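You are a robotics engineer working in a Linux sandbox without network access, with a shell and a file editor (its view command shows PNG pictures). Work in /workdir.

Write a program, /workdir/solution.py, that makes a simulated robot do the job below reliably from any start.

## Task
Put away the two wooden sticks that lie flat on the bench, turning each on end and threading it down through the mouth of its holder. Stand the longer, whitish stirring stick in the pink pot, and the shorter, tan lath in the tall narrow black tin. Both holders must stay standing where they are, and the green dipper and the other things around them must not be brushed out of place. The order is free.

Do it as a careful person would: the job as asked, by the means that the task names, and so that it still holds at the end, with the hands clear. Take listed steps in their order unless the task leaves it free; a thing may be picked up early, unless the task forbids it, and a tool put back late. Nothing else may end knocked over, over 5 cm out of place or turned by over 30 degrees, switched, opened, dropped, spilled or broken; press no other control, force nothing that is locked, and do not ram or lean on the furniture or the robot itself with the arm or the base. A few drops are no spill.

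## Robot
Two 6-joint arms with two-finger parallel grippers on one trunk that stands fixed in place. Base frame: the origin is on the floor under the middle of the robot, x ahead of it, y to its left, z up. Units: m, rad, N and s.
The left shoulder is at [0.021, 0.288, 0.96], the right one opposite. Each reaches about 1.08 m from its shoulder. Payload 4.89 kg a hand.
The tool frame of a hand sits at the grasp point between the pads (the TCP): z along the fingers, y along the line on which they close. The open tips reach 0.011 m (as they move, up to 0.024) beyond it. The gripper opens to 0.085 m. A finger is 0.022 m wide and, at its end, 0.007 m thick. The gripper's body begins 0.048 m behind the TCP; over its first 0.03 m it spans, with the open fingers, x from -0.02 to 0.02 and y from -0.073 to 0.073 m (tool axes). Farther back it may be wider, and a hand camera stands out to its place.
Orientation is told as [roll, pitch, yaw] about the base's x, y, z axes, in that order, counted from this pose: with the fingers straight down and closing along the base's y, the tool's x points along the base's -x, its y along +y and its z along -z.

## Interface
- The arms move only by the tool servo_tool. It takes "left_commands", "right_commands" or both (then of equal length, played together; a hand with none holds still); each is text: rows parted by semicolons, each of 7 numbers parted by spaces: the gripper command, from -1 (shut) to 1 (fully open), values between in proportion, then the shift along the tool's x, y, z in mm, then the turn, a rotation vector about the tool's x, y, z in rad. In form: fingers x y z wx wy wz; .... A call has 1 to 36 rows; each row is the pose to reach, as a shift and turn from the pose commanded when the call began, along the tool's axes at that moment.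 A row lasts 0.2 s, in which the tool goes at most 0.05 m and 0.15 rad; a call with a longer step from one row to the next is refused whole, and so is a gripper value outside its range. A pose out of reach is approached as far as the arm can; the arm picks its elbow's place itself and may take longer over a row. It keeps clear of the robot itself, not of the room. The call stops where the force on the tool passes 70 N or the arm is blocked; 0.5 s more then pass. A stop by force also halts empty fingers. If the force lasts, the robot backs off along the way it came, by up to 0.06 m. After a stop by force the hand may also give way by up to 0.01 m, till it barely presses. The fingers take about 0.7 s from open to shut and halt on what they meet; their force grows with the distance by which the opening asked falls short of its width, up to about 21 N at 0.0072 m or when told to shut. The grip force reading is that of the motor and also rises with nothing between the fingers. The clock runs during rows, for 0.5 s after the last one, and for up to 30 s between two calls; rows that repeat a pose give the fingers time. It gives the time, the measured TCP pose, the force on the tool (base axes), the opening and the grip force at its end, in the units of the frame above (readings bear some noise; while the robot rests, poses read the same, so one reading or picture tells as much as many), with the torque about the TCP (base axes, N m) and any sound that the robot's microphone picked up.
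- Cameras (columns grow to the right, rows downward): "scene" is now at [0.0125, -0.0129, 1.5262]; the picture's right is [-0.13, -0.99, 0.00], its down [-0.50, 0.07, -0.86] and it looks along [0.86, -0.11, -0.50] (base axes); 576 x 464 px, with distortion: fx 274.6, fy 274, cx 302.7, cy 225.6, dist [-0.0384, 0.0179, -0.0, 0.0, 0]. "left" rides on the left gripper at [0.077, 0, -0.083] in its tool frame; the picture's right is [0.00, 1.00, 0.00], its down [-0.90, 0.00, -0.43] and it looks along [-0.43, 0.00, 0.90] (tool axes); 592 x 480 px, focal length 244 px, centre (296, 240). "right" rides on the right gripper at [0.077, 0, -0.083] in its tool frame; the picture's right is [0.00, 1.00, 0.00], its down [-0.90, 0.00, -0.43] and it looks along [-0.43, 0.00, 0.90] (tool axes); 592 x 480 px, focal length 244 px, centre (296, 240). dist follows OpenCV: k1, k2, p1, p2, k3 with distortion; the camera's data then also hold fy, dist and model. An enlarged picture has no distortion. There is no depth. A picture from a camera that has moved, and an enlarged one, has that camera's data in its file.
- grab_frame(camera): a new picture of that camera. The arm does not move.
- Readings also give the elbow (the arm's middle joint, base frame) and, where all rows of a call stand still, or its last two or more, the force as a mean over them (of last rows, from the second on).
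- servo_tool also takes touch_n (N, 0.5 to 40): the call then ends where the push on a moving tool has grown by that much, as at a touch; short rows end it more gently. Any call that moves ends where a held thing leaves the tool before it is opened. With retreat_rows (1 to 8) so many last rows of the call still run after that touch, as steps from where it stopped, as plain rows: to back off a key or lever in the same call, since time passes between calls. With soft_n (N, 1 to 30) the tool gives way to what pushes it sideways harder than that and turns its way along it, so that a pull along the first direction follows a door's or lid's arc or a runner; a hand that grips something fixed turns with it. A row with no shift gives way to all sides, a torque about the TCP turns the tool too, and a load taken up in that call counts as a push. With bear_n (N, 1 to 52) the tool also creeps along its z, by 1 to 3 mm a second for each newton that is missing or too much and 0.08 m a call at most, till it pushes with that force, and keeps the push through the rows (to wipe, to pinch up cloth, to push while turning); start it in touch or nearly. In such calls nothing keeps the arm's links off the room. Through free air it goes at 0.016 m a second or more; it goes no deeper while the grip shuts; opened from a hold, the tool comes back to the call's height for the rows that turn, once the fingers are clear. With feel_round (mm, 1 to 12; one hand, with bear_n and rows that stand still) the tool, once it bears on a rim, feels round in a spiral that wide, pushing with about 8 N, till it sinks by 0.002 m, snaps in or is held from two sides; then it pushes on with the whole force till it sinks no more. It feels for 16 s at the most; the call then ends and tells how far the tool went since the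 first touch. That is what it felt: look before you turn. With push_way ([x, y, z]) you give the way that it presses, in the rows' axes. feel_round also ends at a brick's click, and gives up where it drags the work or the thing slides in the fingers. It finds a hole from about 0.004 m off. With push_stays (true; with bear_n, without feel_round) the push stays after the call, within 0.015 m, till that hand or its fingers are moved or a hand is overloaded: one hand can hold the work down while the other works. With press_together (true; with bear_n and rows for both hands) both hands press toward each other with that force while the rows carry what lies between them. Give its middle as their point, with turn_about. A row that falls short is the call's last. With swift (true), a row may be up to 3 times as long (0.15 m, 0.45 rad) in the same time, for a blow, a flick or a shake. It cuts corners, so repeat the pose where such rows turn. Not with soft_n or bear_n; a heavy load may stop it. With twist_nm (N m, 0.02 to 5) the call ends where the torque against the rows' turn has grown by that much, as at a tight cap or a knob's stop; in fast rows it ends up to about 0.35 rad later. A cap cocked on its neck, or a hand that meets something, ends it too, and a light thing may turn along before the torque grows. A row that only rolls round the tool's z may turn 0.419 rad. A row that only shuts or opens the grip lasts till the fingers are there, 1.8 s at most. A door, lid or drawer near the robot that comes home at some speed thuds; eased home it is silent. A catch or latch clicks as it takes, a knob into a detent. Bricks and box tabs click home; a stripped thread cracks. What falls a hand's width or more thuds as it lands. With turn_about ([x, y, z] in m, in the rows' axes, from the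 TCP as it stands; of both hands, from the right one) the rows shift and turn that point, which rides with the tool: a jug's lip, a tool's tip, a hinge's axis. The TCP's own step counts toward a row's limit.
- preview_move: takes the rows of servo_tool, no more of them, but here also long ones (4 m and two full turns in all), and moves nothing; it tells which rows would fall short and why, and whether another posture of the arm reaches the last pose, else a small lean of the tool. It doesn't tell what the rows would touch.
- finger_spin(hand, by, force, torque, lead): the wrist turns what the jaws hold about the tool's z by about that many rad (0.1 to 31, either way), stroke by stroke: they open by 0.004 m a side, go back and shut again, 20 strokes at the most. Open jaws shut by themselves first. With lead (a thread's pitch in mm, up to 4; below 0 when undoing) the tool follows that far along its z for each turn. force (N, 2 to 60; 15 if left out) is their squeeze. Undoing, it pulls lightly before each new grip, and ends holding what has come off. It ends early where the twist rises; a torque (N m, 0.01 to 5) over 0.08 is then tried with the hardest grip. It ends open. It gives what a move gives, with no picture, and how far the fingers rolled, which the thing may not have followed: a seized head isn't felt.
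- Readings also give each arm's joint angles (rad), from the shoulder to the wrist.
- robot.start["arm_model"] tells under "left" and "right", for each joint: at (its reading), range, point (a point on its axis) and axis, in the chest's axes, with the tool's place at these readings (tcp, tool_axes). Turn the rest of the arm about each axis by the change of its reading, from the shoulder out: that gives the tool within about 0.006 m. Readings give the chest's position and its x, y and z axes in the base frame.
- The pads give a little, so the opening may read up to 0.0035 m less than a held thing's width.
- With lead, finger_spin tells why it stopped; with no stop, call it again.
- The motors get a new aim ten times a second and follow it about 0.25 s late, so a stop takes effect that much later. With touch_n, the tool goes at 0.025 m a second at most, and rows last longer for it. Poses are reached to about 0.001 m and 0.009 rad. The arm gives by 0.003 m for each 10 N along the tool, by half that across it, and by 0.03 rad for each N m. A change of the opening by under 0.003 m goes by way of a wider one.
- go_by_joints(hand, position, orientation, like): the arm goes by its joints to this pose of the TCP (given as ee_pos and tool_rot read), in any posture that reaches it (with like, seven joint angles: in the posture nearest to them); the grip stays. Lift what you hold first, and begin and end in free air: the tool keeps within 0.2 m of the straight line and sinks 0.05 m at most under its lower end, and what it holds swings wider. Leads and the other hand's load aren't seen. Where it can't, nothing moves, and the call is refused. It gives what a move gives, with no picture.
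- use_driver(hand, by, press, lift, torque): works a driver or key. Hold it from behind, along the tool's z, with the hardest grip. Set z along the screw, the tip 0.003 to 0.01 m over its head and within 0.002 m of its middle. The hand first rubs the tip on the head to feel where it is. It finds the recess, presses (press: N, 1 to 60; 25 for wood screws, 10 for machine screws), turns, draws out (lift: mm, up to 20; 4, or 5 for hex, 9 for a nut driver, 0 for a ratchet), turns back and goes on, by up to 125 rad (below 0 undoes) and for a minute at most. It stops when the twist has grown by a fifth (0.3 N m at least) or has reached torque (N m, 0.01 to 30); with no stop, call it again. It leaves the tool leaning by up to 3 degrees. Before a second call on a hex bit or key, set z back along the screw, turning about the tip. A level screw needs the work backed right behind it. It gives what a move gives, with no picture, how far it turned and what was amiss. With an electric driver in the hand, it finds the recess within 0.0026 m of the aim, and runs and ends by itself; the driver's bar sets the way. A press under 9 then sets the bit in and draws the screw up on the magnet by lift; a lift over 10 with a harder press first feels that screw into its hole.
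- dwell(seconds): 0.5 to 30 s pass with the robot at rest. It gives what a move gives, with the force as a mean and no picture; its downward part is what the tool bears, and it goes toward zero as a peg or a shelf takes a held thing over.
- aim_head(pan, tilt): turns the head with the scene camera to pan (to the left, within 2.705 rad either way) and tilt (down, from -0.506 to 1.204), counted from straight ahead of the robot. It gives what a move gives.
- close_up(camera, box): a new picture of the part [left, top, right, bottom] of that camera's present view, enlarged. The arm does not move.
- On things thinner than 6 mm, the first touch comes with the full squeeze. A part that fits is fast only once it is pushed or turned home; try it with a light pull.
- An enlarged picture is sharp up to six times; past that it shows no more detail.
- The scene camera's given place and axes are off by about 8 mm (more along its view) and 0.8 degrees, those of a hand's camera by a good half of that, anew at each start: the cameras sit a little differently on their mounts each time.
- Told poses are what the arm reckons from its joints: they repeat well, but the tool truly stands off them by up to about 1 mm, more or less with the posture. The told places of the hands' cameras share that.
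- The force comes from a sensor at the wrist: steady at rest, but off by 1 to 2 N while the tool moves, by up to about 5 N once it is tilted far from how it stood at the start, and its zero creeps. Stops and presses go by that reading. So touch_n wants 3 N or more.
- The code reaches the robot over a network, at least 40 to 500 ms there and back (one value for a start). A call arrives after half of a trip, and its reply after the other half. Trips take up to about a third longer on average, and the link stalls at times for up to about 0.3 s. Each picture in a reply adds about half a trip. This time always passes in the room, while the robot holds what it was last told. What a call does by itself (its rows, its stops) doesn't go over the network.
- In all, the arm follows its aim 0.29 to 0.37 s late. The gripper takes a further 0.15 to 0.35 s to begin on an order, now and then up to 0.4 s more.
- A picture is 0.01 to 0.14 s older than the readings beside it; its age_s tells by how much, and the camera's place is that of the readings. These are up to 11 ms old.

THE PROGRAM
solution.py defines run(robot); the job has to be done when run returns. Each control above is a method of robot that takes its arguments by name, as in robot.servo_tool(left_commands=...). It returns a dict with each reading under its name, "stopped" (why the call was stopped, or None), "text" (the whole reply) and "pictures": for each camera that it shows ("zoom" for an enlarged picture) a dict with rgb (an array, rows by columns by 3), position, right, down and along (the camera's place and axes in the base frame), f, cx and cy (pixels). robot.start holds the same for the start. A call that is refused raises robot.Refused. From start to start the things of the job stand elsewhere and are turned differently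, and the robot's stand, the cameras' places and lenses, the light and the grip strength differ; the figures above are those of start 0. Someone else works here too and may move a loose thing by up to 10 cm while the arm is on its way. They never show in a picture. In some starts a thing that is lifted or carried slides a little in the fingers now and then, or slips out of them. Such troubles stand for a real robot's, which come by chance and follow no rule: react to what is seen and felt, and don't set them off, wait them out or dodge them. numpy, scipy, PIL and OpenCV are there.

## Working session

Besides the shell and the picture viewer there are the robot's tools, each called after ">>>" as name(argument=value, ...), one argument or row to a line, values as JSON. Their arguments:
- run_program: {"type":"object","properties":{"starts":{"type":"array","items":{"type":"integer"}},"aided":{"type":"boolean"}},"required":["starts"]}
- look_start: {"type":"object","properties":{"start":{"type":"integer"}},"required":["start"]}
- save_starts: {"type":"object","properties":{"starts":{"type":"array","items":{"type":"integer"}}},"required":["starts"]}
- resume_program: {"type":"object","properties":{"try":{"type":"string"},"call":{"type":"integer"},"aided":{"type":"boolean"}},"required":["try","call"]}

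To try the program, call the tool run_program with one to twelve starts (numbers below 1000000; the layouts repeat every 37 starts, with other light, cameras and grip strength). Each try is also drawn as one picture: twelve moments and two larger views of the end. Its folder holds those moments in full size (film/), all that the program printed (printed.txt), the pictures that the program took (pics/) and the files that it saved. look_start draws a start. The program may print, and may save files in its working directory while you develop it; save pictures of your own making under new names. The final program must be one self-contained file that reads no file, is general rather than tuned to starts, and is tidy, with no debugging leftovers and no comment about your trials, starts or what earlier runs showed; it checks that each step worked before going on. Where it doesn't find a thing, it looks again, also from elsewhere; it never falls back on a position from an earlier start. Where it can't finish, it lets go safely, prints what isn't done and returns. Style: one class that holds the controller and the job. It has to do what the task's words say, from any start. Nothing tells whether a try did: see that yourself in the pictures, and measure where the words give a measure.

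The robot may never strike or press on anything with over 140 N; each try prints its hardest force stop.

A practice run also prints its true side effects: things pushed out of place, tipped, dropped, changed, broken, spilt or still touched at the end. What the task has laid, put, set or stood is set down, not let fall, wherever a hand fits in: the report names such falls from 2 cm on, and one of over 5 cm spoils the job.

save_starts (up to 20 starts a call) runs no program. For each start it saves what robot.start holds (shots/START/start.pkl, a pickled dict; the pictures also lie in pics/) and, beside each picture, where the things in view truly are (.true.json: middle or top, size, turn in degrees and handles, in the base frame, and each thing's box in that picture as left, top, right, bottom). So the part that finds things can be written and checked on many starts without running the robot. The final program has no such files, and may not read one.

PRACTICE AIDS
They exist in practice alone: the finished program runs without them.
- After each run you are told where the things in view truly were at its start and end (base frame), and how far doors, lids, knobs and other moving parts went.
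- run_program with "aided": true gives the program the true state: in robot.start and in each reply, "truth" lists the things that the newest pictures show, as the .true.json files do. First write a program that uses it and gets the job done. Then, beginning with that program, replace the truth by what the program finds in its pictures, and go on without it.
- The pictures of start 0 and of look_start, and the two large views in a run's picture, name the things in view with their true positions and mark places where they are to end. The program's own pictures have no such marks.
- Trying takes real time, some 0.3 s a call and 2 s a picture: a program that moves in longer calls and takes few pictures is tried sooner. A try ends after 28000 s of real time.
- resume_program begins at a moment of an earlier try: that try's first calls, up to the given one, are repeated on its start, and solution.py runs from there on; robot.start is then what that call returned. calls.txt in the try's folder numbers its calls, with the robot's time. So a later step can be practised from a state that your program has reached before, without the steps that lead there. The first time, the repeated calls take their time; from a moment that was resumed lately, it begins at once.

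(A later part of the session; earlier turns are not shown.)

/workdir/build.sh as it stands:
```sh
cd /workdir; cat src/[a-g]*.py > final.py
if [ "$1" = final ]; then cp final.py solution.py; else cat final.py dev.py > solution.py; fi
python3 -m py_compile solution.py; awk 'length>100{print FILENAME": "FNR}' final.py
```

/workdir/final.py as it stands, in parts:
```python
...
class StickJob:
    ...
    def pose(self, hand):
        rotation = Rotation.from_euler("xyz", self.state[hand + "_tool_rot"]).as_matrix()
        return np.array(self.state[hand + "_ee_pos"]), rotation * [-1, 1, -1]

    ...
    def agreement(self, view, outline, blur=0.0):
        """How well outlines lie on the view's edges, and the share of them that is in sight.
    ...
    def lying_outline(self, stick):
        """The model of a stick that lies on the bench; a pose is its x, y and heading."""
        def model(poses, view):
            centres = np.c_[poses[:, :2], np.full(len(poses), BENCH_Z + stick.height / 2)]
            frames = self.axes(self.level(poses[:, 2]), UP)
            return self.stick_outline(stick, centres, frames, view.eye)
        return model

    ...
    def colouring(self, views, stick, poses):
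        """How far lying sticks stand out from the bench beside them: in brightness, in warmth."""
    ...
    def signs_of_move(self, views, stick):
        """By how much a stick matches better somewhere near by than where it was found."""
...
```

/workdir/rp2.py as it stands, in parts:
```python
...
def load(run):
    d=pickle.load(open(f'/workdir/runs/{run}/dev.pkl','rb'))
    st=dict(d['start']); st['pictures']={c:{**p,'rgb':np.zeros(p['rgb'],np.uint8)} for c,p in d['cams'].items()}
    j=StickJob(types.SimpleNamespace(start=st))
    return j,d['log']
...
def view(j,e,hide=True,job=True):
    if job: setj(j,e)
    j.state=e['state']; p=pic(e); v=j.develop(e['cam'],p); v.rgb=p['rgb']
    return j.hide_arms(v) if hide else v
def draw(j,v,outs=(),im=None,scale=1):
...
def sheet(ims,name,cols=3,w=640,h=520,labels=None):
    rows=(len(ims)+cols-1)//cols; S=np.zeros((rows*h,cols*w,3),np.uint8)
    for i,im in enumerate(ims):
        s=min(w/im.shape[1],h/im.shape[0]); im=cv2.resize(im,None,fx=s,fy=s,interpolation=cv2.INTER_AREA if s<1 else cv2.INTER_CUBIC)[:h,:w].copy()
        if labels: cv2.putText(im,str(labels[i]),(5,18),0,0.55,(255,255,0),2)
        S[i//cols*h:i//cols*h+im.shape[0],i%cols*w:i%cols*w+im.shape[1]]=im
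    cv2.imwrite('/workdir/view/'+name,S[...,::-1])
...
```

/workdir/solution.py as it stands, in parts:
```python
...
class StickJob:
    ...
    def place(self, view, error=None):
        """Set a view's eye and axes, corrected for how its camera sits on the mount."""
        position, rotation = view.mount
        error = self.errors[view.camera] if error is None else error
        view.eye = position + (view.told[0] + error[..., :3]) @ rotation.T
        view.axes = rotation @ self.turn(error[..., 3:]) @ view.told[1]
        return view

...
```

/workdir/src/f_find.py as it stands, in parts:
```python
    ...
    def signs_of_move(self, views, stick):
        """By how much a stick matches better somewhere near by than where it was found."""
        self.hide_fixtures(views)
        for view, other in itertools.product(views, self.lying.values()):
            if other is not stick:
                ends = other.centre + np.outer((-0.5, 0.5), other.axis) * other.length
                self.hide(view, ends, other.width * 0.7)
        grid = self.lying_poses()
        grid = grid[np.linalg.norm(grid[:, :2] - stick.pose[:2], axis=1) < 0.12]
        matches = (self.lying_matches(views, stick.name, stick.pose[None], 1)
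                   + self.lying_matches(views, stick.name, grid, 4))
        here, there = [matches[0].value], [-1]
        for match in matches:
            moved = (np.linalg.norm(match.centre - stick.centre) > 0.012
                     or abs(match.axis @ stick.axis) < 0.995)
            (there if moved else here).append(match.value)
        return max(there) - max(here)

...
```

>>> run_program(
  starts=[1500,1501,1502,1503,1504,1506,1507,1508,1510,1511,1512,1513],
)

```text
start 1500: the program ran to its end; ended at 160 s after 89 calls; force stops 0; side effects: none; picture: runs/016_start1500/film.png
truly, at the start (base frame, m): stirring stick middle [0.822, -0.147, 0.858], turned 78.0 degrees; wooden lath middle [0.839, -0.448, 0.858], turned -142.0 degrees; dark tin top [0.737, -0.134, 0.854], turned -107.0 degrees; green dipper middle [0.952, -0.028, 1.014], turned 122.0 degrees; pink pot middle [0.733, 0.173, 0.925], turned 61.0 degrees; tall tin middle [0.737, -0.134, 0.935], turned -107.0 degrees; ladle middle [0.731, 0.431, 0.973], turned 99.0 degrees; grey rag middle [0.949, -0.214, 1.017], turned -120.0 degrees
truly, at the end (base frame, m): stirring stick middle [0.737, 0.176, 0.979], turned -149.0 degrees; wooden lath middle [0.738, -0.135, 0.954], turned 128.0 degrees; dark tin top [0.737, -0.134, 0.854], turned -107.0 degrees; green dipper middle [0.952, -0.028, 1.014], turned 122.0 degrees; tall tin middle [0.737, -0.134, 0.935], turned -107.0 degrees; grey rag middle [0.949, -0.214, 1.017], turned -120.0 degrees; pink pot middle [0.733, 0.173, 0.925], turned 61.0 degrees; ladle middle [0.731, 0.431, 0.973], turned 99.0 degrees
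Done: the lath stands in the tin.
Done: the stirring stick stands in the pot.

start 1501: the program ran to its end; ended at 189 s after 107 calls; force stops 0; side effects: none; picture: runs/016_start1501/film.png
truly, at the start (base frame, m): stirring stick middle [0.813, -0.14, 0.858], turned -96.0 degrees; wooden lath middle [0.983, -0.441, 0.858], turned -11.0 degrees; dark tin top [0.771, 0.095, 0.854], turned 171.0 degrees; green dipper middle [0.952, -0.028, 1.014], turned 122.0 degrees; tall tin middle [0.771, 0.095, 0.935], turned 171.0 degrees; pink pot middle [0.78, 0.2, 0.925], turned -90.0 degrees; grey rag middle [0.949, -0.214, 1.017], turned -120.0 degrees; ladle middle [0.731, 0.431, 0.973], turned 99.0 degrees; round wooden lid middle [1.0, -0.12, 0.986], turned -90.0 degrees
truly, at the end (base frame, m): stirring stick middle [0.781, 0.201, 0.979], turned 52.0 degrees; wooden lath middle [0.77, 0.096, 0.954], turned 21.0 degrees; dark tin top [0.771, 0.095, 0.854], turned 171.0 degrees; green dipper middle [0.952, -0.028, 1.014], turned 122.0 degrees; grey rag middle [0.949, -0.214, 1.017], turned -120.0 degrees; ladle middle [0.731, 0.431, 0.973], turned 99.0 degrees; pink pot middle [0.78, 0.2, 0.925], turned -90.0 degrees; tall tin middle [0.771, 0.095, 0.935], turned 171.0 degrees
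Setback: the lath has been moved.
Done: the lath stands in the tin.
Done: the stirring stick stands in the pot.

start 1502: the program ran to its end; ended at 216 s after 108 calls; force stops 0; side effects: none; picture: runs/016_start1502/film.png
truly, at the start (base frame, m): stirring stick middle [0.791, -0.165, 0.858], turned 107.0 degrees; wooden lath middle [0.886, -0.479, 0.858], turned 61.0 degrees; dark tin top [0.737, 0.045, 0.854], turned -7.0 degrees; green dipper middle [0.952, -0.028, 1.014], turned 122.0 degrees; tall tin middle [0.737, 0.045, 0.935], turned -7.0 degrees; pink pot middle [0.78, 0.2, 0.925], turned -90.0 degrees; ladle middle [0.731, 0.431, 0.973], turned 99.0 degrees; grey rag middle [0.949, -0.214, 1.017], turned -120.0 degrees
truly, at the end (base frame, m): stirring stick middle [0.785, 0.201, 0.979], turned 36.0 degrees; wooden lath middle [0.74, 0.043, 0.954], turned 21.0 degrees; dark tin top [0.737, 0.045, 0.854], turned -7.0 degrees; green dipper middle [0.952, -0.028, 1.014], turned 122.0 degrees; grey rag middle [0.949, -0.214, 1.017], turned -120.0 degrees; ladle middle [0.731, 0.431, 0.973], turned 99.0 degrees; pink pot middle [0.78, 0.2, 0.925], turned -90.0 degrees
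Setback: the right arm was stopped in row 11 (right hand): the held thing left the tool; the commanded pose is now the measured one.
Done: the lath stands in the tin.
Done: the stirring stick stands in the pot.

start 1503: the program ran to its end; ended at 152 s after 88 calls; force stops 0; side effects: none; picture: runs/016_start1503/film.png
truly, at the start (base frame, m): stirring stick middle [0.78, -0.295, 0.858], turned 60.0 degrees; pink pot top [0.78, 0.1, 0.854], turned -90.0 degrees; wooden lath middle [0.865, -0.585, 0.858], turned -126.0 degrees; dark tin top [0.778, -0.01, 0.854], turned -142.0 degrees; green dipper middle [0.952, -0.128, 1.014], turned 122.0 degrees; tall tin middle [0.778, -0.01, 0.935], turned -142.0 degrees; pink pot middle [0.78, 0.1, 0.925], turned -90.0 degrees; grey rag middle [0.949, -0.313, 1.017], turned -120.0 degrees
truly, at the end (base frame, m): stirring stick middle [0.78, 0.102, 0.979], turned 6.0 degrees; wooden lath middle [0.778, -0.008, 0.954], turned -64.0 degrees; dark tin top [0.778, -0.01, 0.854], turned -142.0 degrees; green dipper middle [0.952, -0.128, 1.014], turned 122.0 degrees; grey rag middle [0.949, -0.313, 1.017], turned -120.0 degrees; ladle middle [0.731, 0.332, 0.973], turned 99.0 degrees; pink pot middle [0.78, 0.1, 0.925], turned -90.0 degrees
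Done: the lath stands in the tin.
Done: the stirring stick stands in the pot.

start 1504: the program ran to its end; ended at 180 s after 108 calls; force stops 0; side effects: none; picture: runs/016_start1504/film.png
truly, at the start (base frame, m): stirring stick middle [0.785, -0.23, 0.858], turned 85.0 degrees; wooden lath middle [0.9, -0.48, 0.858], turned -99.0 degrees; dark tin top [0.714, 0.011, 0.854], turned -159.0 degrees; green dipper middle [0.952, -0.028, 1.014], turned 122.0 degrees; tall tin middle [0.714, 0.011, 0.935], turned -159.0 degrees; pink pot middle [0.746, 0.169, 0.925], turned -174.0 degrees; grey rag middle [0.949, -0.214, 1.017], turned -120.0 degrees; ladle middle [0.731, 0.431, 0.973], turned 99.0 degrees
truly, at the end (base frame, m): stirring stick middle [0.75, 0.169, 0.979], turned 50.0 degrees; wooden lath middle [0.716, 0.012, 0.954], turned -146.0 degrees; dark tin top [0.714, 0.011, 0.854], turned -159.0 degrees; green dipper middle [0.952, -0.028, 1.014], turned 122.0 degrees; grey rag middle [0.949, -0.214, 1.017], turned -120.0 degrees; ladle middle [0.731, 0.431, 0.973], turned 99.0 degrees; pink pot middle [0.746, 0.169, 0.925], turned -174.0 degrees
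Setback: the lath is not in the fingers.
Done: the lath stands in the tin.
Done: the stirring stick stands in the pot.

start 1506: the program ran to its end; ended at 246 s after 119 calls; force stops 0; side effects: none; picture: runs/016_start1506/film.png
truly, at the start (base frame, m): stirring stick middle [0.746, -0.209, 0.858], turned -105.0 degrees; wooden lath middle [0.766, -0.469, 0.858], turned 65.0 degrees; dark tin top [0.715, 0.076, 0.854], turned -168.0 degrees; green dipper middle [0.952, -0.028, 1.014], turned 122.0 degrees; pink pot middle [0.728, 0.188, 0.925], turned -169.0 degrees; tall tin middle [0.715, 0.076, 0.935], turned -168.0 degrees; ladle middle [0.731, 0.431, 0.973], turned 99.0 degrees; slurry basin middle [0.783, 0.497, 0.959], turned -90.0 degrees; grey bottle middle [1.024, 0.247, 1.008], turned -176.0 degrees; grey rag middle [0.949, -0.214, 1.017], turned -120.0 degrees; rusty corner iron middle [1.008, 0.005, 1.016], turned -78.0 degrees; lid middle [1.018, 0.392, 1.007], turned -176.0 degrees
truly, at the end (base frame, m): stirring stick middle [0.73, 0.186, 0.979], turned 39.0 degrees; wooden lath middle [0.72, 0.077, 0.954], turned 31.0 degrees; dark tin top [0.715, 0.076, 0.854], turned -168.0 degrees; green dipper middle [0.952, -0.028, 1.014], turned 122.0 degrees; grey rag middle [0.949, -0.214, 1.017], turned -120.0 degrees; pink pot middle [0.728, 0.188, 0.925], turned -169.0 degrees; ladle middle [0.731, 0.431, 0.973], turned 99.0 degrees; tall tin middle [0.715, 0.076, 0.935], turned -168.0 degrees
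Setback: the lath has been moved.
Done: the lath stands in the tin.
Done: the stirring stick stands in the pot.

start 1507: the program ran to its end; ended at 154 s after 89 calls; force stops 0; side effects: none; picture: runs/016_start1507/film.png
truly, at the start (base frame, m): stirring stick middle [0.757, -0.127, 0.858], turned 39.0 degrees; pink pot top [0.738, 0.176, 0.854], turned 119.0 degrees; wooden lath middle [0.738, -0.416, 0.858], turned 52.0 degrees; dark tin top [0.76, 0.027, 0.854], turned -162.0 degrees; green dipper middle [0.952, -0.028, 1.014], turned 122.0 degrees; pink pot middle [0.738, 0.176, 0.925], turned 119.0 degrees; tall tin middle [0.76, 0.027, 0.935], turned -162.0 degrees; ladle middle [0.731, 0.431, 0.973], turned 99.0 degrees; grey rag middle [0.949, -0.214, 1.017], turned -120.0 degrees
truly, at the end (base frame, m): stirring stick middle [0.735, 0.175, 0.979], turned 5.0 degrees; wooden lath middle [0.763, 0.029, 0.954], turned -147.0 degrees; dark tin top [0.76, 0.027, 0.854], turned -162.0 degrees; green dipper middle [0.952, -0.028, 1.014], turned 122.0 degrees; grey rag middle [0.949, -0.214, 1.017], turned -120.0 degrees; pink pot middle [0.738, 0.176, 0.925], turned 119.0 degrees; ladle middle [0.731, 0.431, 0.973], turned 99.0 degrees
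Done: the lath stands in the tin.
Done: the stirring stick stands in the pot.

start 1508: the program ran to its end; ended at 253 s after 135 calls; force stops 0; side effects: none; picture: runs/016_start1508/film.png
truly, at the start (base frame, m): stirring stick middle [0.766, -0.18, 0.858], turned 74.0 degrees; pink pot top [0.741, 0.189, 0.854], turned -37.0 degrees; wooden lath middle [0.963, -0.476, 0.858], turned -170.0 degrees; dark tin top [0.739, -0.004, 0.854], turned 58.0 degrees; green dipper middle [0.952, -0.028, 1.014], turned 122.0 degrees; pink pot middle [0.741, 0.189, 0.925], turned -37.0 degrees; tall tin middle [0.739, -0.004, 0.935], turned 58.0 degrees; ladle middle [0.731, 0.432, 0.973], turned 99.0 degrees; slurry basin middle [0.783, 0.497, 0.959], turned -90.0 degrees; grey bottle middle [1.024, 0.247, 1.008], turned -176.0 degrees
truly, at the end (base frame, m): stirring stick middle [0.744, 0.19, 0.979], turned 24.0 degrees; wooden lath middle [0.739, -0.004, 0.954], turned -130.0 degrees; dark tin top [0.739, -0.004, 0.854], turned 58.0 degrees; green dipper middle [0.952, -0.028, 1.014], turned 122.0 degrees; grey rag middle [0.949, -0.213, 1.017], turned -120.0 degrees; pink pot middle [0.741, 0.189, 0.925], turned -37.0 degrees; ladle middle [0.731, 0.432, 0.973], turned 99.0 degrees
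Setback: the lath has been moved.
Setback: the lath has been moved.
Setback: the fingers met something on their way to the stirring stick.
Done: the lath stands in the tin.
Done: the stirring stick stands in the pot.

start 1510: the program ran to its end; ended at 257 s after 146 calls; force stops 0; side effects: none; picture: runs/016_start1510/film.png
truly, at the start (base frame, m): stirring stick middle [0.829, -0.186, 0.858], turned 97.0 degrees; pink pot top [0.83, 0.15, 0.854], turned -90.0 degrees; wooden lath middle [0.751, -0.392, 0.858], turned 98.0 degrees; dark tin top [0.756, -0.071, 0.854], turned 171.0 degrees; green dipper middle [1.002, -0.078, 1.014], turned 122.0 degrees; pink pot middle [0.83, 0.15, 0.925], turned -90.0 degrees; ladle middle [0.781, 0.382, 0.973], turned 99.0 degrees; tall tin middle [0.756, -0.071, 0.935], turned 171.0 degrees; slurry basin middle [0.833, 0.447, 0.959], turned -90.0 degrees
truly, at the end (base frame, m): stirring stick middle [0.831, 0.152, 0.979], turned 7.0 degrees; wooden lath middle [0.759, -0.069, 0.954], turned -154.0 degrees; dark tin top [0.756, -0.071, 0.854], turned 171.0 degrees; green dipper middle [1.002, -0.078, 1.014], turned 122.0 degrees; grey rag middle [0.999, -0.263, 1.017], turned -120.0 degrees; ladle middle [0.781, 0.382, 0.973], turned 99.0 degrees; pink pot middle [0.83, 0.15, 0.925], turned -90.0 degrees; tall tin middle [0.756, -0.071, 0.935], turned 171.0 degrees
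Setback: the lath has been moved.
Setback: the right arm was stopped in row 1 (right hand): the held thing left the tool; the commanded pose is now the measured one.
Setback: the right arm was stopped in row 10 (right hand): the held thing left the tool; the commanded pose is now the measured one.
Done: the lath stands in the tin.
Done: the stirring stick stands in the pot.

start 1511: the program ran to its end; ended at 192 s after 100 calls; force stops 0; side effects: none; picture: runs/016_start1511/film.png
truly, at the start (base frame, m): stirring stick middle [0.746, -0.237, 0.858], turned 87.0 degrees; pink pot top [0.815, 0.174, 0.854], turned -71.0 degrees; wooden lath middle [0.836, -0.266, 0.858], turned -108.0 degrees; dark tin top [0.756, 0.004, 0.854], turned 162.0 degrees; green dipper middle [1.002, -0.028, 1.014], turned 122.0 degrees; tall tin middle [0.756, 0.004, 0.935], turned 162.0 degrees; pink pot middle [0.815, 0.174, 0.925], turned -71.0 degrees; ladle middle [0.781, 0.431, 0.973], turned 99.0 degrees
truly, at the end (base frame, m): stirring stick middle [0.817, 0.175, 0.979], turned 71.0 degrees; wooden lath middle [0.756, 0.003, 0.954], turned -112.0 degrees; dark tin top [0.756, 0.004, 0.854], turned 162.0 degrees; green dipper middle [1.002, -0.028, 1.014], turned 122.0 degrees; grey rag middle [0.999, -0.214, 1.017], turned -120.0 degrees; ladle middle [0.781, 0.431, 0.973], turned 99.0 degrees; pink pot middle [0.815, 0.174, 0.925], turned -71.0 degrees
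Setback: the fingers met something on their way to the stirring stick.
Done: the lath stands in the tin.
Done: the stirring stick stands in the pot.

start 1512: the program ran to its end; ended at 164 s after 89 calls; force stops 0; side effects: none; picture: runs/016_start1512/film.png
truly, at the start (base frame, m): stirring stick middle [0.716, -0.409, 0.858], turned 109.0 degrees; wooden lath middle [0.875, -0.583, 0.858], turned -48.0 degrees; dark tin top [0.713, -0.165, 0.854], turned -163.0 degrees; green dipper middle [0.952, -0.128, 1.014], turned 122.0 degrees; tall tin middle [0.713, -0.165, 0.935], turned -163.0 degrees; pink pot middle [0.769, 0.087, 0.925], turned -135.0 degrees; grey rag middle [0.949, -0.313, 1.017], turned -120.0 degrees
truly, at the end (base frame, m): stirring stick middle [0.77, 0.088, 0.979], turned 38.0 degrees; wooden lath middle [0.714, -0.165, 0.954], turned -169.0 degrees; dark tin top [0.713, -0.165, 0.854], turned -163.0 degrees; green dipper middle [0.952, -0.128, 1.014], turned 122.0 degrees; grey rag middle [0.949, -0.313, 1.017], turned -120.0 degrees; tall tin middle [0.713, -0.165, 0.935], turned -163.0 degrees; ladle middle [0.731, 0.332, 0.973], turned 99.0 degrees; pink pot middle [0.769, 0.087, 0.925], turned -135.0 degrees
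Done: the lath stands in the tin.
Done: the stirring stick stands in the pot.

start 1513: the program ran to its end; ended at 222 s after 106 calls; force stops 0; side effects: none; picture: runs/016_start1513/film.png
truly, at the start (base frame, m): stirring stick middle [0.769, -0.324, 0.858], turned 55.0 degrees; wooden lath middle [0.936, -0.473, 0.858], turned 61.0 degrees; dark tin top [0.758, 0.022, 0.854], turned -135.0 degrees; green dipper middle [0.952, -0.028, 1.014], turned 122.0 degrees; pink pot middle [0.739, 0.17, 0.925], turned -144.0 degrees; tall tin middle [0.758, 0.022, 0.935], turned -135.0 degrees; grey rag middle [0.949, -0.214, 1.017], turned -120.0 degrees; ladle middle [0.731, 0.431, 0.973], turned 99.0 degrees
truly, at the end (base frame, m): stirring stick middle [0.737, 0.17, 0.979], turned 48.0 degrees; wooden lath middle [0.757, 0.023, 0.954], turned -43.0 degrees; dark tin top [0.758, 0.022, 0.854], turned -135.0 degrees; green dipper middle [0.952, -0.028, 1.014], turned 122.0 degrees; grey rag middle [0.949, -0.214, 1.017], turned -120.0 degrees; pink pot middle [0.739, 0.17, 0.925], turned -144.0 degrees; ladle middle [0.731, 0.431, 0.973], turned 99.0 degrees
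Done: the lath stands in the tin.
Done: the stirring stick stands in the pot.
```

```bash
cd /workdir && for r in 016_start1508 016_start1511 016_start1506; do echo == $r; grep -v "  q " runs/$r/notes.txt | cut -c1-200; done
```

```text
== 016_start1508
22 SURVEY
22   lying [('lath', array([ 0.966, -0.477,  0.168]), 1.17, 0.02), ('stir', array([ 0.768, -0.178,  1.291]), 1.08, 0.026)]
22 DRAG lath right [-0.008  0.049  0.   ] 0 [ 0.966 -0.477  0.858]
39 SETBACK the lath has been moved
39 SURVEY
45   lying [('lath', array([ 0.967, -0.476,  0.174]), 1.17, 0.02), ('stir', array([ 0.768, -0.178,  1.289]), 1.11, 0.026)]
45 DRAG lath right [-0.009  0.049  0.   ] 0 [ 0.967 -0.476  0.858]
60 SETBACK the lath has been moved
60 SURVEY
66   lying [('lath', array([ 0.967, -0.476,  0.174]), 1.14, 0.02), ('stir', array([ 0.768, -0.178,  1.291]), 1.09, 0.026)]
66 DRAG lath right [-0.009  0.049  0.   ] 0 [ 0.967 -0.476  0.858]
90 SURVEY
97   lying [('lath', array([ 0.966, -0.446, -0.102]), 1.46, 0.02), ('stir', array([ 0.768, -0.178,  1.288]), 1.09, 0.026)]
97 PICK lath right [0.022 0.    0.017 0.    0.   ] 0.0
125   load True [ 0.019  0.     0.022 -0.004 -0.002] q [[0.28, 0.41, 0.2], [0.37, 0.46, 0.86]] w 0.02
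139   load True [0.022 0.001 0.024 0.047 0.002] q [[0.68, 0.73, 0.48], [0.87, 0.92, 0.52]] w 0.02
144   load True [0.023 0.001 0.023 0.043 0.   ] q [[0.52, 0.5, 0.53], [0.62, 0.62, 0.55]] w 0.02
154   stop right stopped in row 7 (right hand): the force on the to [ 0.725 -0.021  1.038] [-2.9, 3.1, 1.7]
154 LOWER True [-0.    -0.     0.007]
159 SURVEY
165   lying [('stir', array([ 0.768, -0.178,  1.293]), 1.06, 0.026)]
165 PICK stirring stick right [0.017 0.    0.07  0.    0.   ] 0.03
183   stop right stopped in row 14 (right hand): the force on the t [ 0.753 -0.231  0.888] [0.1, -0.7, 0.2]
183 SETBACK the fingers met something on their way to the stirring stick
184 SURVEY
191   lying [('stir', array([ 0.816, -0.144,  1.22 ]), 1.11, 0.026)]
191 PICK stirring stick right [0.02 0.   0.03 0.26 0.  ] 0.023
213   load True [ 0.017 -0.     0.032  0.355  0.   ] q [[0.77, 0.57, 0.31], [0.9, 0.59, 0.78]] w 0.026
226   load True [0.023 0.001 0.039 0.51  0.007] q [[0.66, 0.62, 0.31], [0.81, 0.77, 0.67]] w 0.026
231   load True [0.023 0.001 0.036 0.506 0.003] q [[0.29, 0.43, 0.5], [0.48, 0.56, 0.69]] w 0.026
240   stop right stopped in row 11 (right hand): the force on the t [0.726 0.178 1.08 ] [-2.3, 1.9, 1.1]
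240 LOWER True [0.    0.    0.004]
245 SURVEY
252   lying []
cpu 59
== 016_start1511
25 SURVEY
25   lying [('lath', array([ 0.838, -0.267,  1.252]), 2.52, 0.02), ('stir', array([ 0.747, -0.236,  1.513]), 1.41, 0.026)]
25 PICK lath right [0.018 0.    0.017 0.    0.   ] 0.025
54   load True [ 0.016  0.     0.017  0.011 -0.001] q [[0.83, 0.54, 0.7], [0.82, 0.5, 0.79]] w 0.0198
68   load True [ 0.019 -0.001  0.018  0.007 -0.007] q [[0.65, 0.74, 0.2], [0.71, 0.9, 0.45]] w 0.0198
73   load True [ 0.018 -0.     0.019  0.011 -0.007] q [[0.38, 0.43, 0.32], [0.4, 0.57, 0.54]] w 0.0198
84   stop right stopped in row 10 (right hand): the force on the t [ 0.741 -0.006  1.037] [-5.4, -4.5, -2.5]
84 LOWER True [ 0.    -0.001  0.001]
89 SURVEY
96   lying [('stir', array([ 0.747, -0.236,  1.511]), 1.45, 0.026)]
96 PICK stirring stick right [0.017 0.    0.07  0.    0.   ] 0.03
116   stop right stopped in row 14 (right hand): the force on the t [ 0.75  -0.182  0.888] [0.4, 1.0, 1.2]
116 SETBACK the fingers met something on their way to the stirring stick
117 SURVEY
123   lying [('stir', array([ 0.788, -0.305,  1.541]), 1.72, 0.026)]
123 PICK stirring stick right [0.017 0.    0.07  0.    0.   ] 0.03
148   load True [0.014 0.001 0.07  0.001 0.01 ] q [[0.88, 0.49, 0.18], [0.87, 0.63, 0.48]] w 0.0259
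158   load True [ 0.016  0.     0.072  0.01  -0.   ] q [[0.35, 0.49, 0.48], [0.57, 0.69, 0.64]] w 0.0259
164   load True [ 0.016  0.     0.072  0.009 -0.003] q [[0.2, 0.43, 0.45], [0.39, 0.5, 0.63]] w 0.0259
174   stop right stopped in row 9 (right hand): the force on the to [0.802 0.164 1.034] [-4.2, -3.6, -1.8]
174 LOWER True [-0.001 -0.001  0.002]
180 SURVEY
191   lying []
cpu 36
== 016_start1506
28 SURVEY
28   lying [('lath', array([ 0.767, -0.469,  1.123]), 2.52, 0.02), ('stir', array([ 0.746, -0.209,  1.317]), 2.01, 0.026)]
28 PICK lath right [0.018 0.    0.017 0.    0.   ] 0.024
51 SETBACK the lath has been moved
55 SURVEY
60   lying [('lath', array([ 0.827, -0.453,  1.155]), 2.59, 0.02), ('stir', array([ 0.746, -0.209,  1.316]), 2.0, 0.026)]
60 DRAG lath right [-0.046  0.02   0.   ] 0 [ 0.827 -0.453  0.858]
94 SURVEY
98   lying [('lath', array([ 0.786, -0.435,  1.237]), 2.62, 0.02), ('stir', array([ 0.746, -0.21 ,  1.317]), 2.07, 0.026)]
98 PICK lath right [0.018 0.    0.017 0.    0.   ] 0.026
126   load True [ 0.017  0.001  0.017 -0.012  0.002] q [[0.73, 0.34, 0.64], [0.88, 0.55, 0.67]] w 0.0198
137   load True [ 0.018  0.     0.019  0.112 -0.001] q [[0.7, 0.46, 0.53], [0.69, 0.87, 0.59]] w 0.0198
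144   load True [ 0.02   0.001  0.018  0.096 -0.003] q [[0.35, 0.36, 0.54], [0.44, 0.58, 0.6]] w 0.0198
156   stop right stopped in row 12 (right hand): the force on the t [0.7   0.063 1.038] [2.7, 2.3, -3.0]
156 LOWER True [-0.001 -0.001  0.001]
162 SURVEY
169   lying [('stir', array([ 0.746, -0.209,  1.319]), 2.01, 0.026)]
169 PICK stirring stick right [0.017 0.    0.07  0.    0.   ] 0.03
197   load True [ 0.015 -0.001  0.07   0.002 -0.005] q [[0.8, 0.42, 0.62], [0.9, 0.64, 0.67]] w 0.0259
210   load True [ 0.016 -0.001  0.071  0.    -0.001] q [[0.42, 0.53, 0.29], [0.37, 0.65, 0.56]] w 0.0259
216   load True [ 0.016 -0.     0.071 -0.002  0.005] q [[0.3, 0.37, 0.43], [0.29, 0.48, 0.65]] w 0.0259
227   stop right stopped in row 11 (right hand): the force on the t [0.713 0.18  1.034] [2.0, 1.5, -2.0]
227 LOWER True [ 0.    -0.001  0.001]
232 SURVEY
244   lying []
cpu 50
```

```bash
cd /workdir && cat > t36.py <<'EOF'
from rp2 import *
ims=[]
for r,name,ts in (('016_start1508','lath',(39,60)),('016_start1508','stirring stick',range(175,184)),('016_start1511','stirring stick',range(108,117)),('015_start1485','lath',range(45,57))):
    j,L=load(r)
    for i,e in enumerate(L):
        if e['cam']=='scene' and 'confirm' in e['tag'] and round(e['state']['time_s']) in ts:
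            vs=[view(j,L[k]) for k in (i,i+1,i+2)]; st=j.lying[name]
            rec=[]; lm=j.lying_matches
            j.lying_matches=lambda *a:(rec.extend(lm(*a)) or rec[-a[3]:])
            v=j.signs_of_move(vs,st); del j.lying_matches
            b=max(rec,key=lambda m:m.value)
            print(r,round(e['state']['time_s']),round(v,2),[(m.pose.round(3).tolist(),round(m.value,2)) for m in rec[:3]])
            if r=='016_start1508' and name=='lath':
                ims+=[draw(j,w,[j.lying_outline(b)(b.pose[None],w)]) for w in vs]
                for m in (rec[0],b): print([np.round([a[0] for a in j.agreement(w,j.lying_outline(m)(m.pose[None],w))],2) for w in vs],[np.round(j.colouring([w],m,m.pose[None]),2).ravel() for w in vs])
sheet(ims,'a.png')
EOF
python3 t36.py
```

```text
016_start1508 39 0.24 [([0.962, -0.474, 0.178], np.float64(-0.38)), ([1.061, -0.538, 2.79], np.float64(-0.14)), ([1.079, -0.487, 2.99], np.float64(-0.15))]
[array([0.19, 0.6 ]), array([0.55, 0.63]), array([0.05, 0.46])] [array([-0.09,  0.14], dtype=float32), array([-0.08,  0.57], dtype=float32), array([-0.43,  0.43], dtype=float32)]
[array([0., 0.]), array([0.07, 0.24]), array([0.33, 0.51])] [array([0., 0.], dtype=float32), array([0., 0.], dtype=float32), array([0., 0.], dtype=float32)]
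016_start1508 60 0.4 [([0.962, -0.474, 0.179], np.float64(-0.52)), ([1.06, -0.537, 2.774], np.float64(-0.12)), ([1.06, -0.537, 2.774], np.float64(-0.12))]
[array([0.22, 0.66]), array([0.51, 0.6 ]), array([-0.01,  0.46])] [array([-0.12,  0.21], dtype=float32), array([-0.23,  0.57], dtype=float32), array([-0.42,  0.43], dtype=float32)]
[array([0., 0.]), array([0.06, 0.19]), array([0.32, 0.5 ])] [array([0., 0.], dtype=float32), array([0., 0.], dtype=float32), array([0., 0.], dtype=float32)]
016_start1508 177 -0.91 [([0.77, -0.18, 1.288], np.float64(0.55)), ([0.77, -0.18, 1.289], np.float64(0.55)), ([0.77, -0.18, 1.288], np.float64(0.54))]
016_start1511 109 -0.49 [([0.749, -0.235, 1.522], np.float64(0.96)), ([0.749, -0.236, 1.522], np.float64(0.96)), ([0.749, -0.235, 1.519], np.float64(0.96))]
015_start1485 48 -1.17 [([0.813, -0.465, 2.622], np.float64(1.38)), ([0.812, -0.465, 2.623], np.float64(1.38)), ([0.813, -0.465, 2.622], np.float64(1.39))]
```

View /workdir/view/a.png

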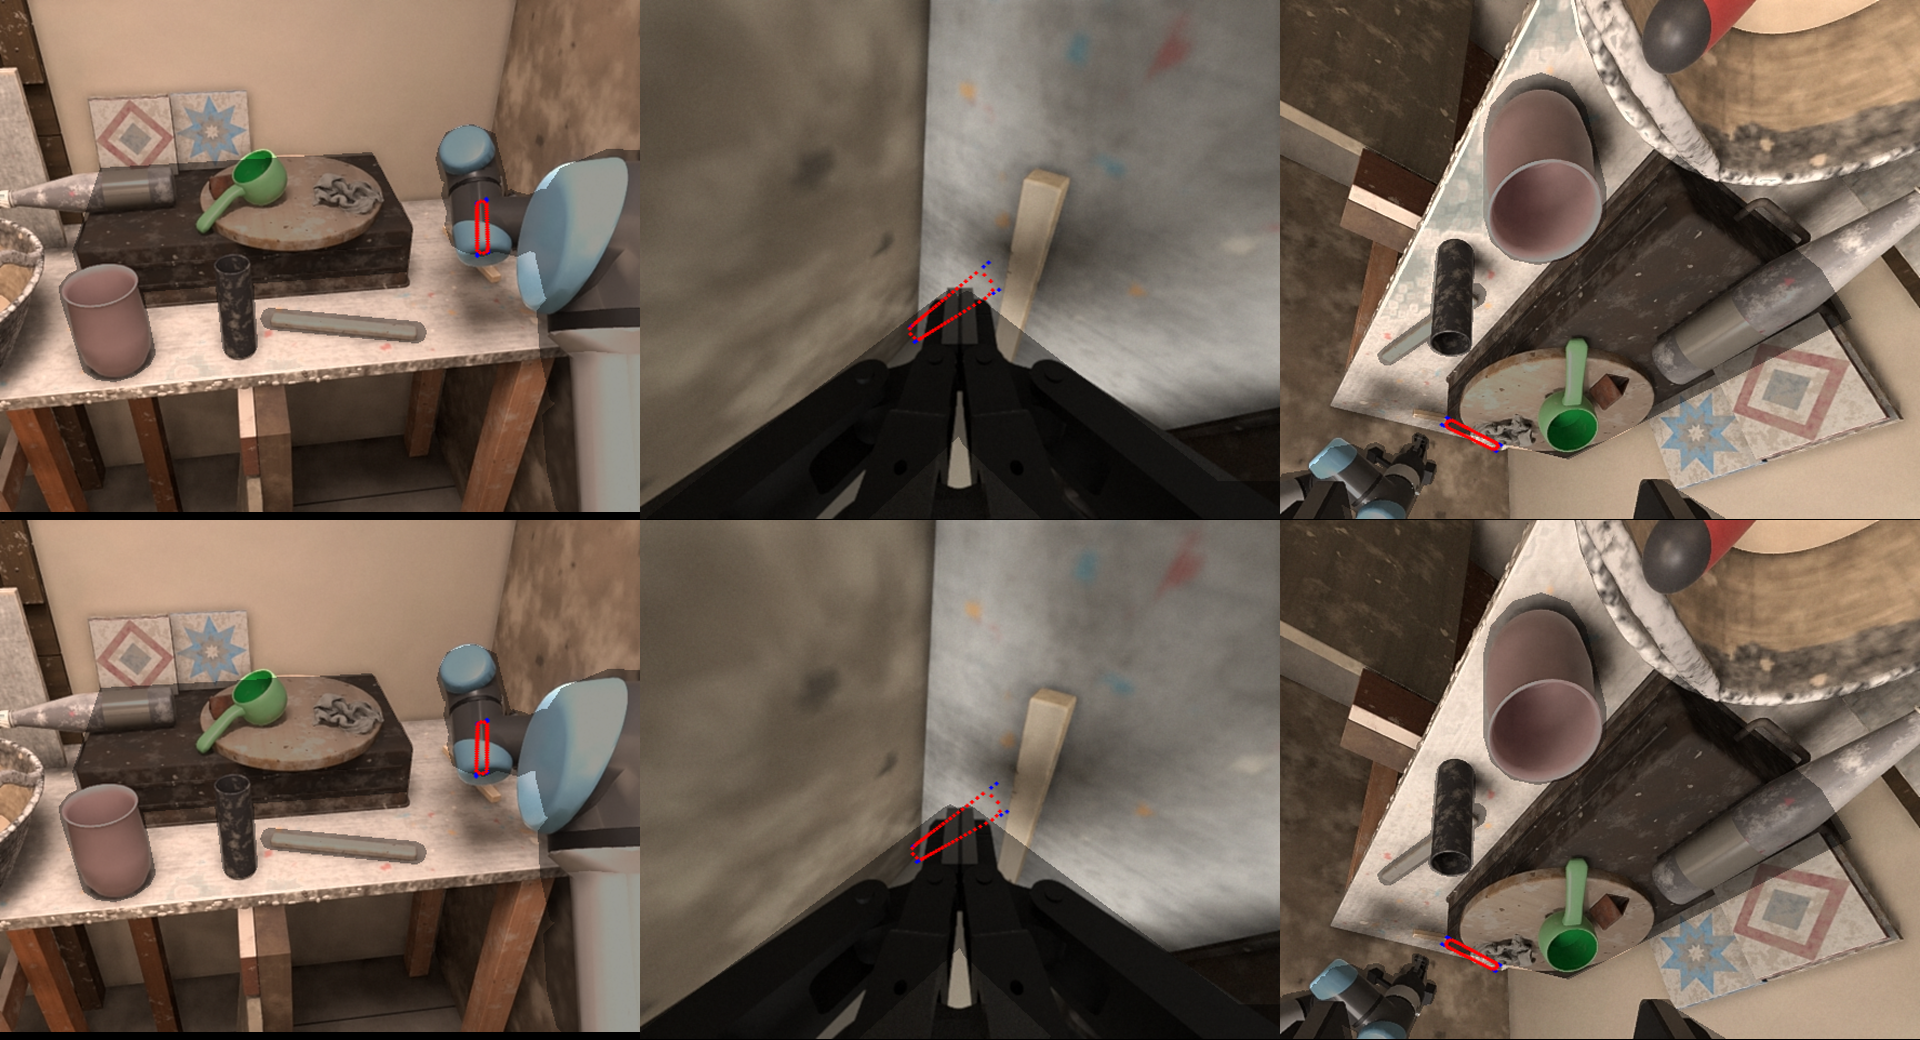

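```bash
cd /workdir && cat > t29.py <<'EOF'
from rp2 import *
runs=sorted(r[5:] for r in glob.glob('runs/01[12456]*'))[int(sys.argv[1])::2]
for r in runs:
    j,L=load(r); n=0
    notes=open(f'runs/{r}/notes.txt').read().split('\n')
    for i,e in enumerate(L):
        if e['cam']=='scene' and 'confirm' in e['tag'] and n<14:
            n+=1; t=round(e['state']['time_s'])
            name=[l for l in notes if ('PICK' in l or 'DRAG' in l) and int(l.split()[0])<=t][-1].split()[2]
            name='lath' if name=='lath' else 'stirring stick'
            alarm=any('moved' in l and abs(int(l.split()[0])-t)<=1 for l in notes)
            vs=[view(j,L[k]) for k in (i,i+1,i+2)]; st=j.lying[name]
            nxt=[x for x in L[i:] if 'confirm' in x['tag'] and x['job']['lying'].get(name) is not None and np.abs(x['job']['lying'][name].pose-st.pose).max()>0]
            d=np.linalg.norm(nxt[0]['job']['lying'][name].centre-st.centre) if nxt else -1
            rec=[]; lm=j.lying_matches
            def f(*a):
                m=lm(*a); rec.extend(m); return m
            j.lying_matches=f; v=j.signs_of_move(vs,st); del j.lying_matches
            b=max(rec,key=lambda m:m.value)
            print(f"{v:.2f} {r} t{t} {e['tag'].split()[0]} {name[:4]} alarm={alarm} next{d*1000:.0f} here {rec[0].value:.2f} best {b.value:.2f} d{np.linalg.norm(b.centre-st.centre)*1000:.0f}",flush=True)
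EOF
export OMP_NUM_THREADS=1 OPENBLAS_NUM_THREADS=1; (timeout 570 python3 t29.py 0 > a.txt 2>&1 &  timeout 570 python3 t29.py 1 > b.txt 2>&1; wait); cat a.txt b.txt | wc -l; cat a.txt b.txt | sort -rg | head -36
```

```text
367
2.33 014_start1481 t46 drag lath alarm=True next95 here -1.41 best 0.92 d96
2.33 012_start1099 t53 pick_up lath alarm=True next97 here -1.45 best 0.88 d92
1.88 015_start1492 t52 pick_up lath alarm=True next71 here -1.43 best 0.45 d71
1.77 015_start1486 t43 pick_up lath alarm=True next94 here -1.04 best 0.73 d94
1.13 016_start1510 t45 pick_up lath alarm=True next76 here -0.69 best 0.44 d76
1.10 012_start1104 t41 pick_up lath alarm=True next82 here 0.13 best 1.23 d82
0.91 014_start1119 t61 drag lath alarm=True next81 here -0.18 best 0.73 d79
0.79 015_start1491 t45 pick_up lath alarm=True next81 here -0.41 best 0.38 d78
0.75 014_start1108 t129 drag stir alarm=True next66 here -0.24 best 0.51 d67
0.70 015_start1496 t48 pick_up lath alarm=True next100 here -0.37 best 0.33 d99
0.67 014_start1505 t44 pick_up lath alarm=True next75 here -0.65 best 0.02 d73
0.56 016_start1506 t51 pick_up lath alarm=True next62 here 0.33 best 0.89 d61
0.56 014_start1490 t53 drag lath alarm=True next97 here -0.28 best 0.28 d92
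0.47 012_start1103 t49 pick_up lath alarm=True next73 here 0.28 best 0.75 d72
0.45 012_start1108 t152 pick_up lath alarm=True next67 here -0.26 best 0.19 d64
0.41 015_start1499 t52 drag lath alarm=True next51 here -0.61 best -0.20 d48
0.40 016_start1508 t79 drag lath alarm=False next30 here -0.52 best -0.12 d119
0.40 016_start1508 t60 drag lath alarm=True next0 here -0.52 best -0.12 d111
0.29 016_start1501 t47 pick_up lath alarm=True next84 here 0.13 best 0.42 d81
0.24 016_start1508 t39 drag lath alarm=True next1 here -0.38 best -0.14 d114
0.19 014_start1480 t44 drag lath alarm=False next88 here -0.22 best -0.02 d82
0.15 016_start1508 t85 drag lath alarm=False next30 here -0.24 best -0.09 d107
0.15 012_start1108 t102 pick_up lath alarm=False next20 here -0.08 best 0.06 d54
0.14 014_start1102 t81 pick_up lath alarm=False next3 here 0.12 best 0.26 d22
0.12 014_start1102 t123 pick_up lath alarm=False next2 here 0.15 best 0.27 d24
0.12 012_start1101 t39 drag lath alarm=False next29 here -0.13 best -0.01 d105
0.10 012_start1106 t45 pick_up lath alarm=True next67 here 0.85 best 0.96 d68
0.07 012_start1101 t73 pick_up lath alarm=False next-1000 here -0.29 best -0.21 d128
0.06 015_start1486 t113 pick_up lath alarm=False next-1000 here 0.73 best 0.78 d15
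0.04 012_start1107 t48 pick_up lath alarm=False next68 here -0.46 best -0.41 d109
0.02 014_start1493 t88 drag lath alarm=True next2 here -0.17 best -0.14 d92
0.02 014_start1119 t234 pick_up stir alarm=False next-1000 here 0.86 best 0.89 d44
0.00 014_start1102 t175 pick_up lath alarm=False next58 here 0.17 best 0.17 d13
-0.01 012_start1108 t191 drag stir alarm=False next5 here 0.22 best 0.29 d5
-0.02 016_start1508 t120 pick_up lath alarm=False next-1000 here -0.03 best -0.03 d6
-0.03 016_start1510 t206 pick_up stir alarm=False next-1000 here 0.44 best 0.45 d9
```

```bash
cd /workdir && python3 - <<'EOF'
p='src/f_find.py'; s=open(p).read()
s=s.replace('''        """By how much a stick matches better somewhere near by than where it was found."""
''','''        """By how much a stick matches better somewhere near by than where it was found.

        A poor match elsewhere is no sign, however little is seen of the stick in its place.
        """
''')
s=s.replace("here, there = [matches[0].value], [-1]","here, there = [-0.15, matches[0].value], [-1]")
open(p,'w').write(s)
EOF
bash build.sh final; python3 -m pyflakes solution.py 2>&1 | head; grep -nE "open\(|pickle|dbg|truth|import |print\(" solution.py; wc -l solution.py; python3 - <<'EOF'
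import ast,re
src=open('/workdir/solution.py').read(); t=ast.parse(src)
names=[n.name for c in t.body if isinstance(c,ast.ClassDef) for n in c.body if isinstance(n,ast.FunctionDef)]
print([n for n in names if len(re.findall(r'\b'+n+r'\b',src))<2])
consts=[x.id for n in t.body if isinstance(n,ast.Assign) for tg in n.targets for x in ast.walk(tg) if isinstance(x,ast.Name)]
print([c for c in consts if len(re.findall(r'\b'+c+r'\b',src))<2])
print([type(n).__name__+':'+getattr(n,'name','') for n in t.body if isinstance(n,(ast.ClassDef,ast.FunctionDef))])
EOF
sed -n 108,116p solution.py
```

```text
python3.13: No module named pyflakes
9:import itertools
10:from collections import Counter
11:from types import SimpleNamespace
13:import cv2
14:import numpy as np
15:from scipy.spatial.transform import Rotation
1421:                print(f"Setback: {setback}.")
1424:                print(f"Done: the {name} stands in the {spec['holder']}.")
1426:                print(f"Not done: the {name} is not seen standing in the {spec['holder']}.")
1430 solution.py
['__init__']
[]
['ClassDef:StickJob', 'FunctionDef:run']
        self.parks = {}         # hand and viewpoint -> joint angles
        self.holders = {}       # name -> x, y
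        self.lying = {}         # name -> a stick on the bench
        self.standing = set()   # names of the sticks that are in their holders
        self.tries = Counter()  # of each hold and of dragging; and the alarms at a moved stick
        self.grasp = None       # the grasp with which the load was picked up
        self.load = None        # the stick in a hand, in that hand's tool frame

    # ------------------------------------------------------------------ small helpers
```

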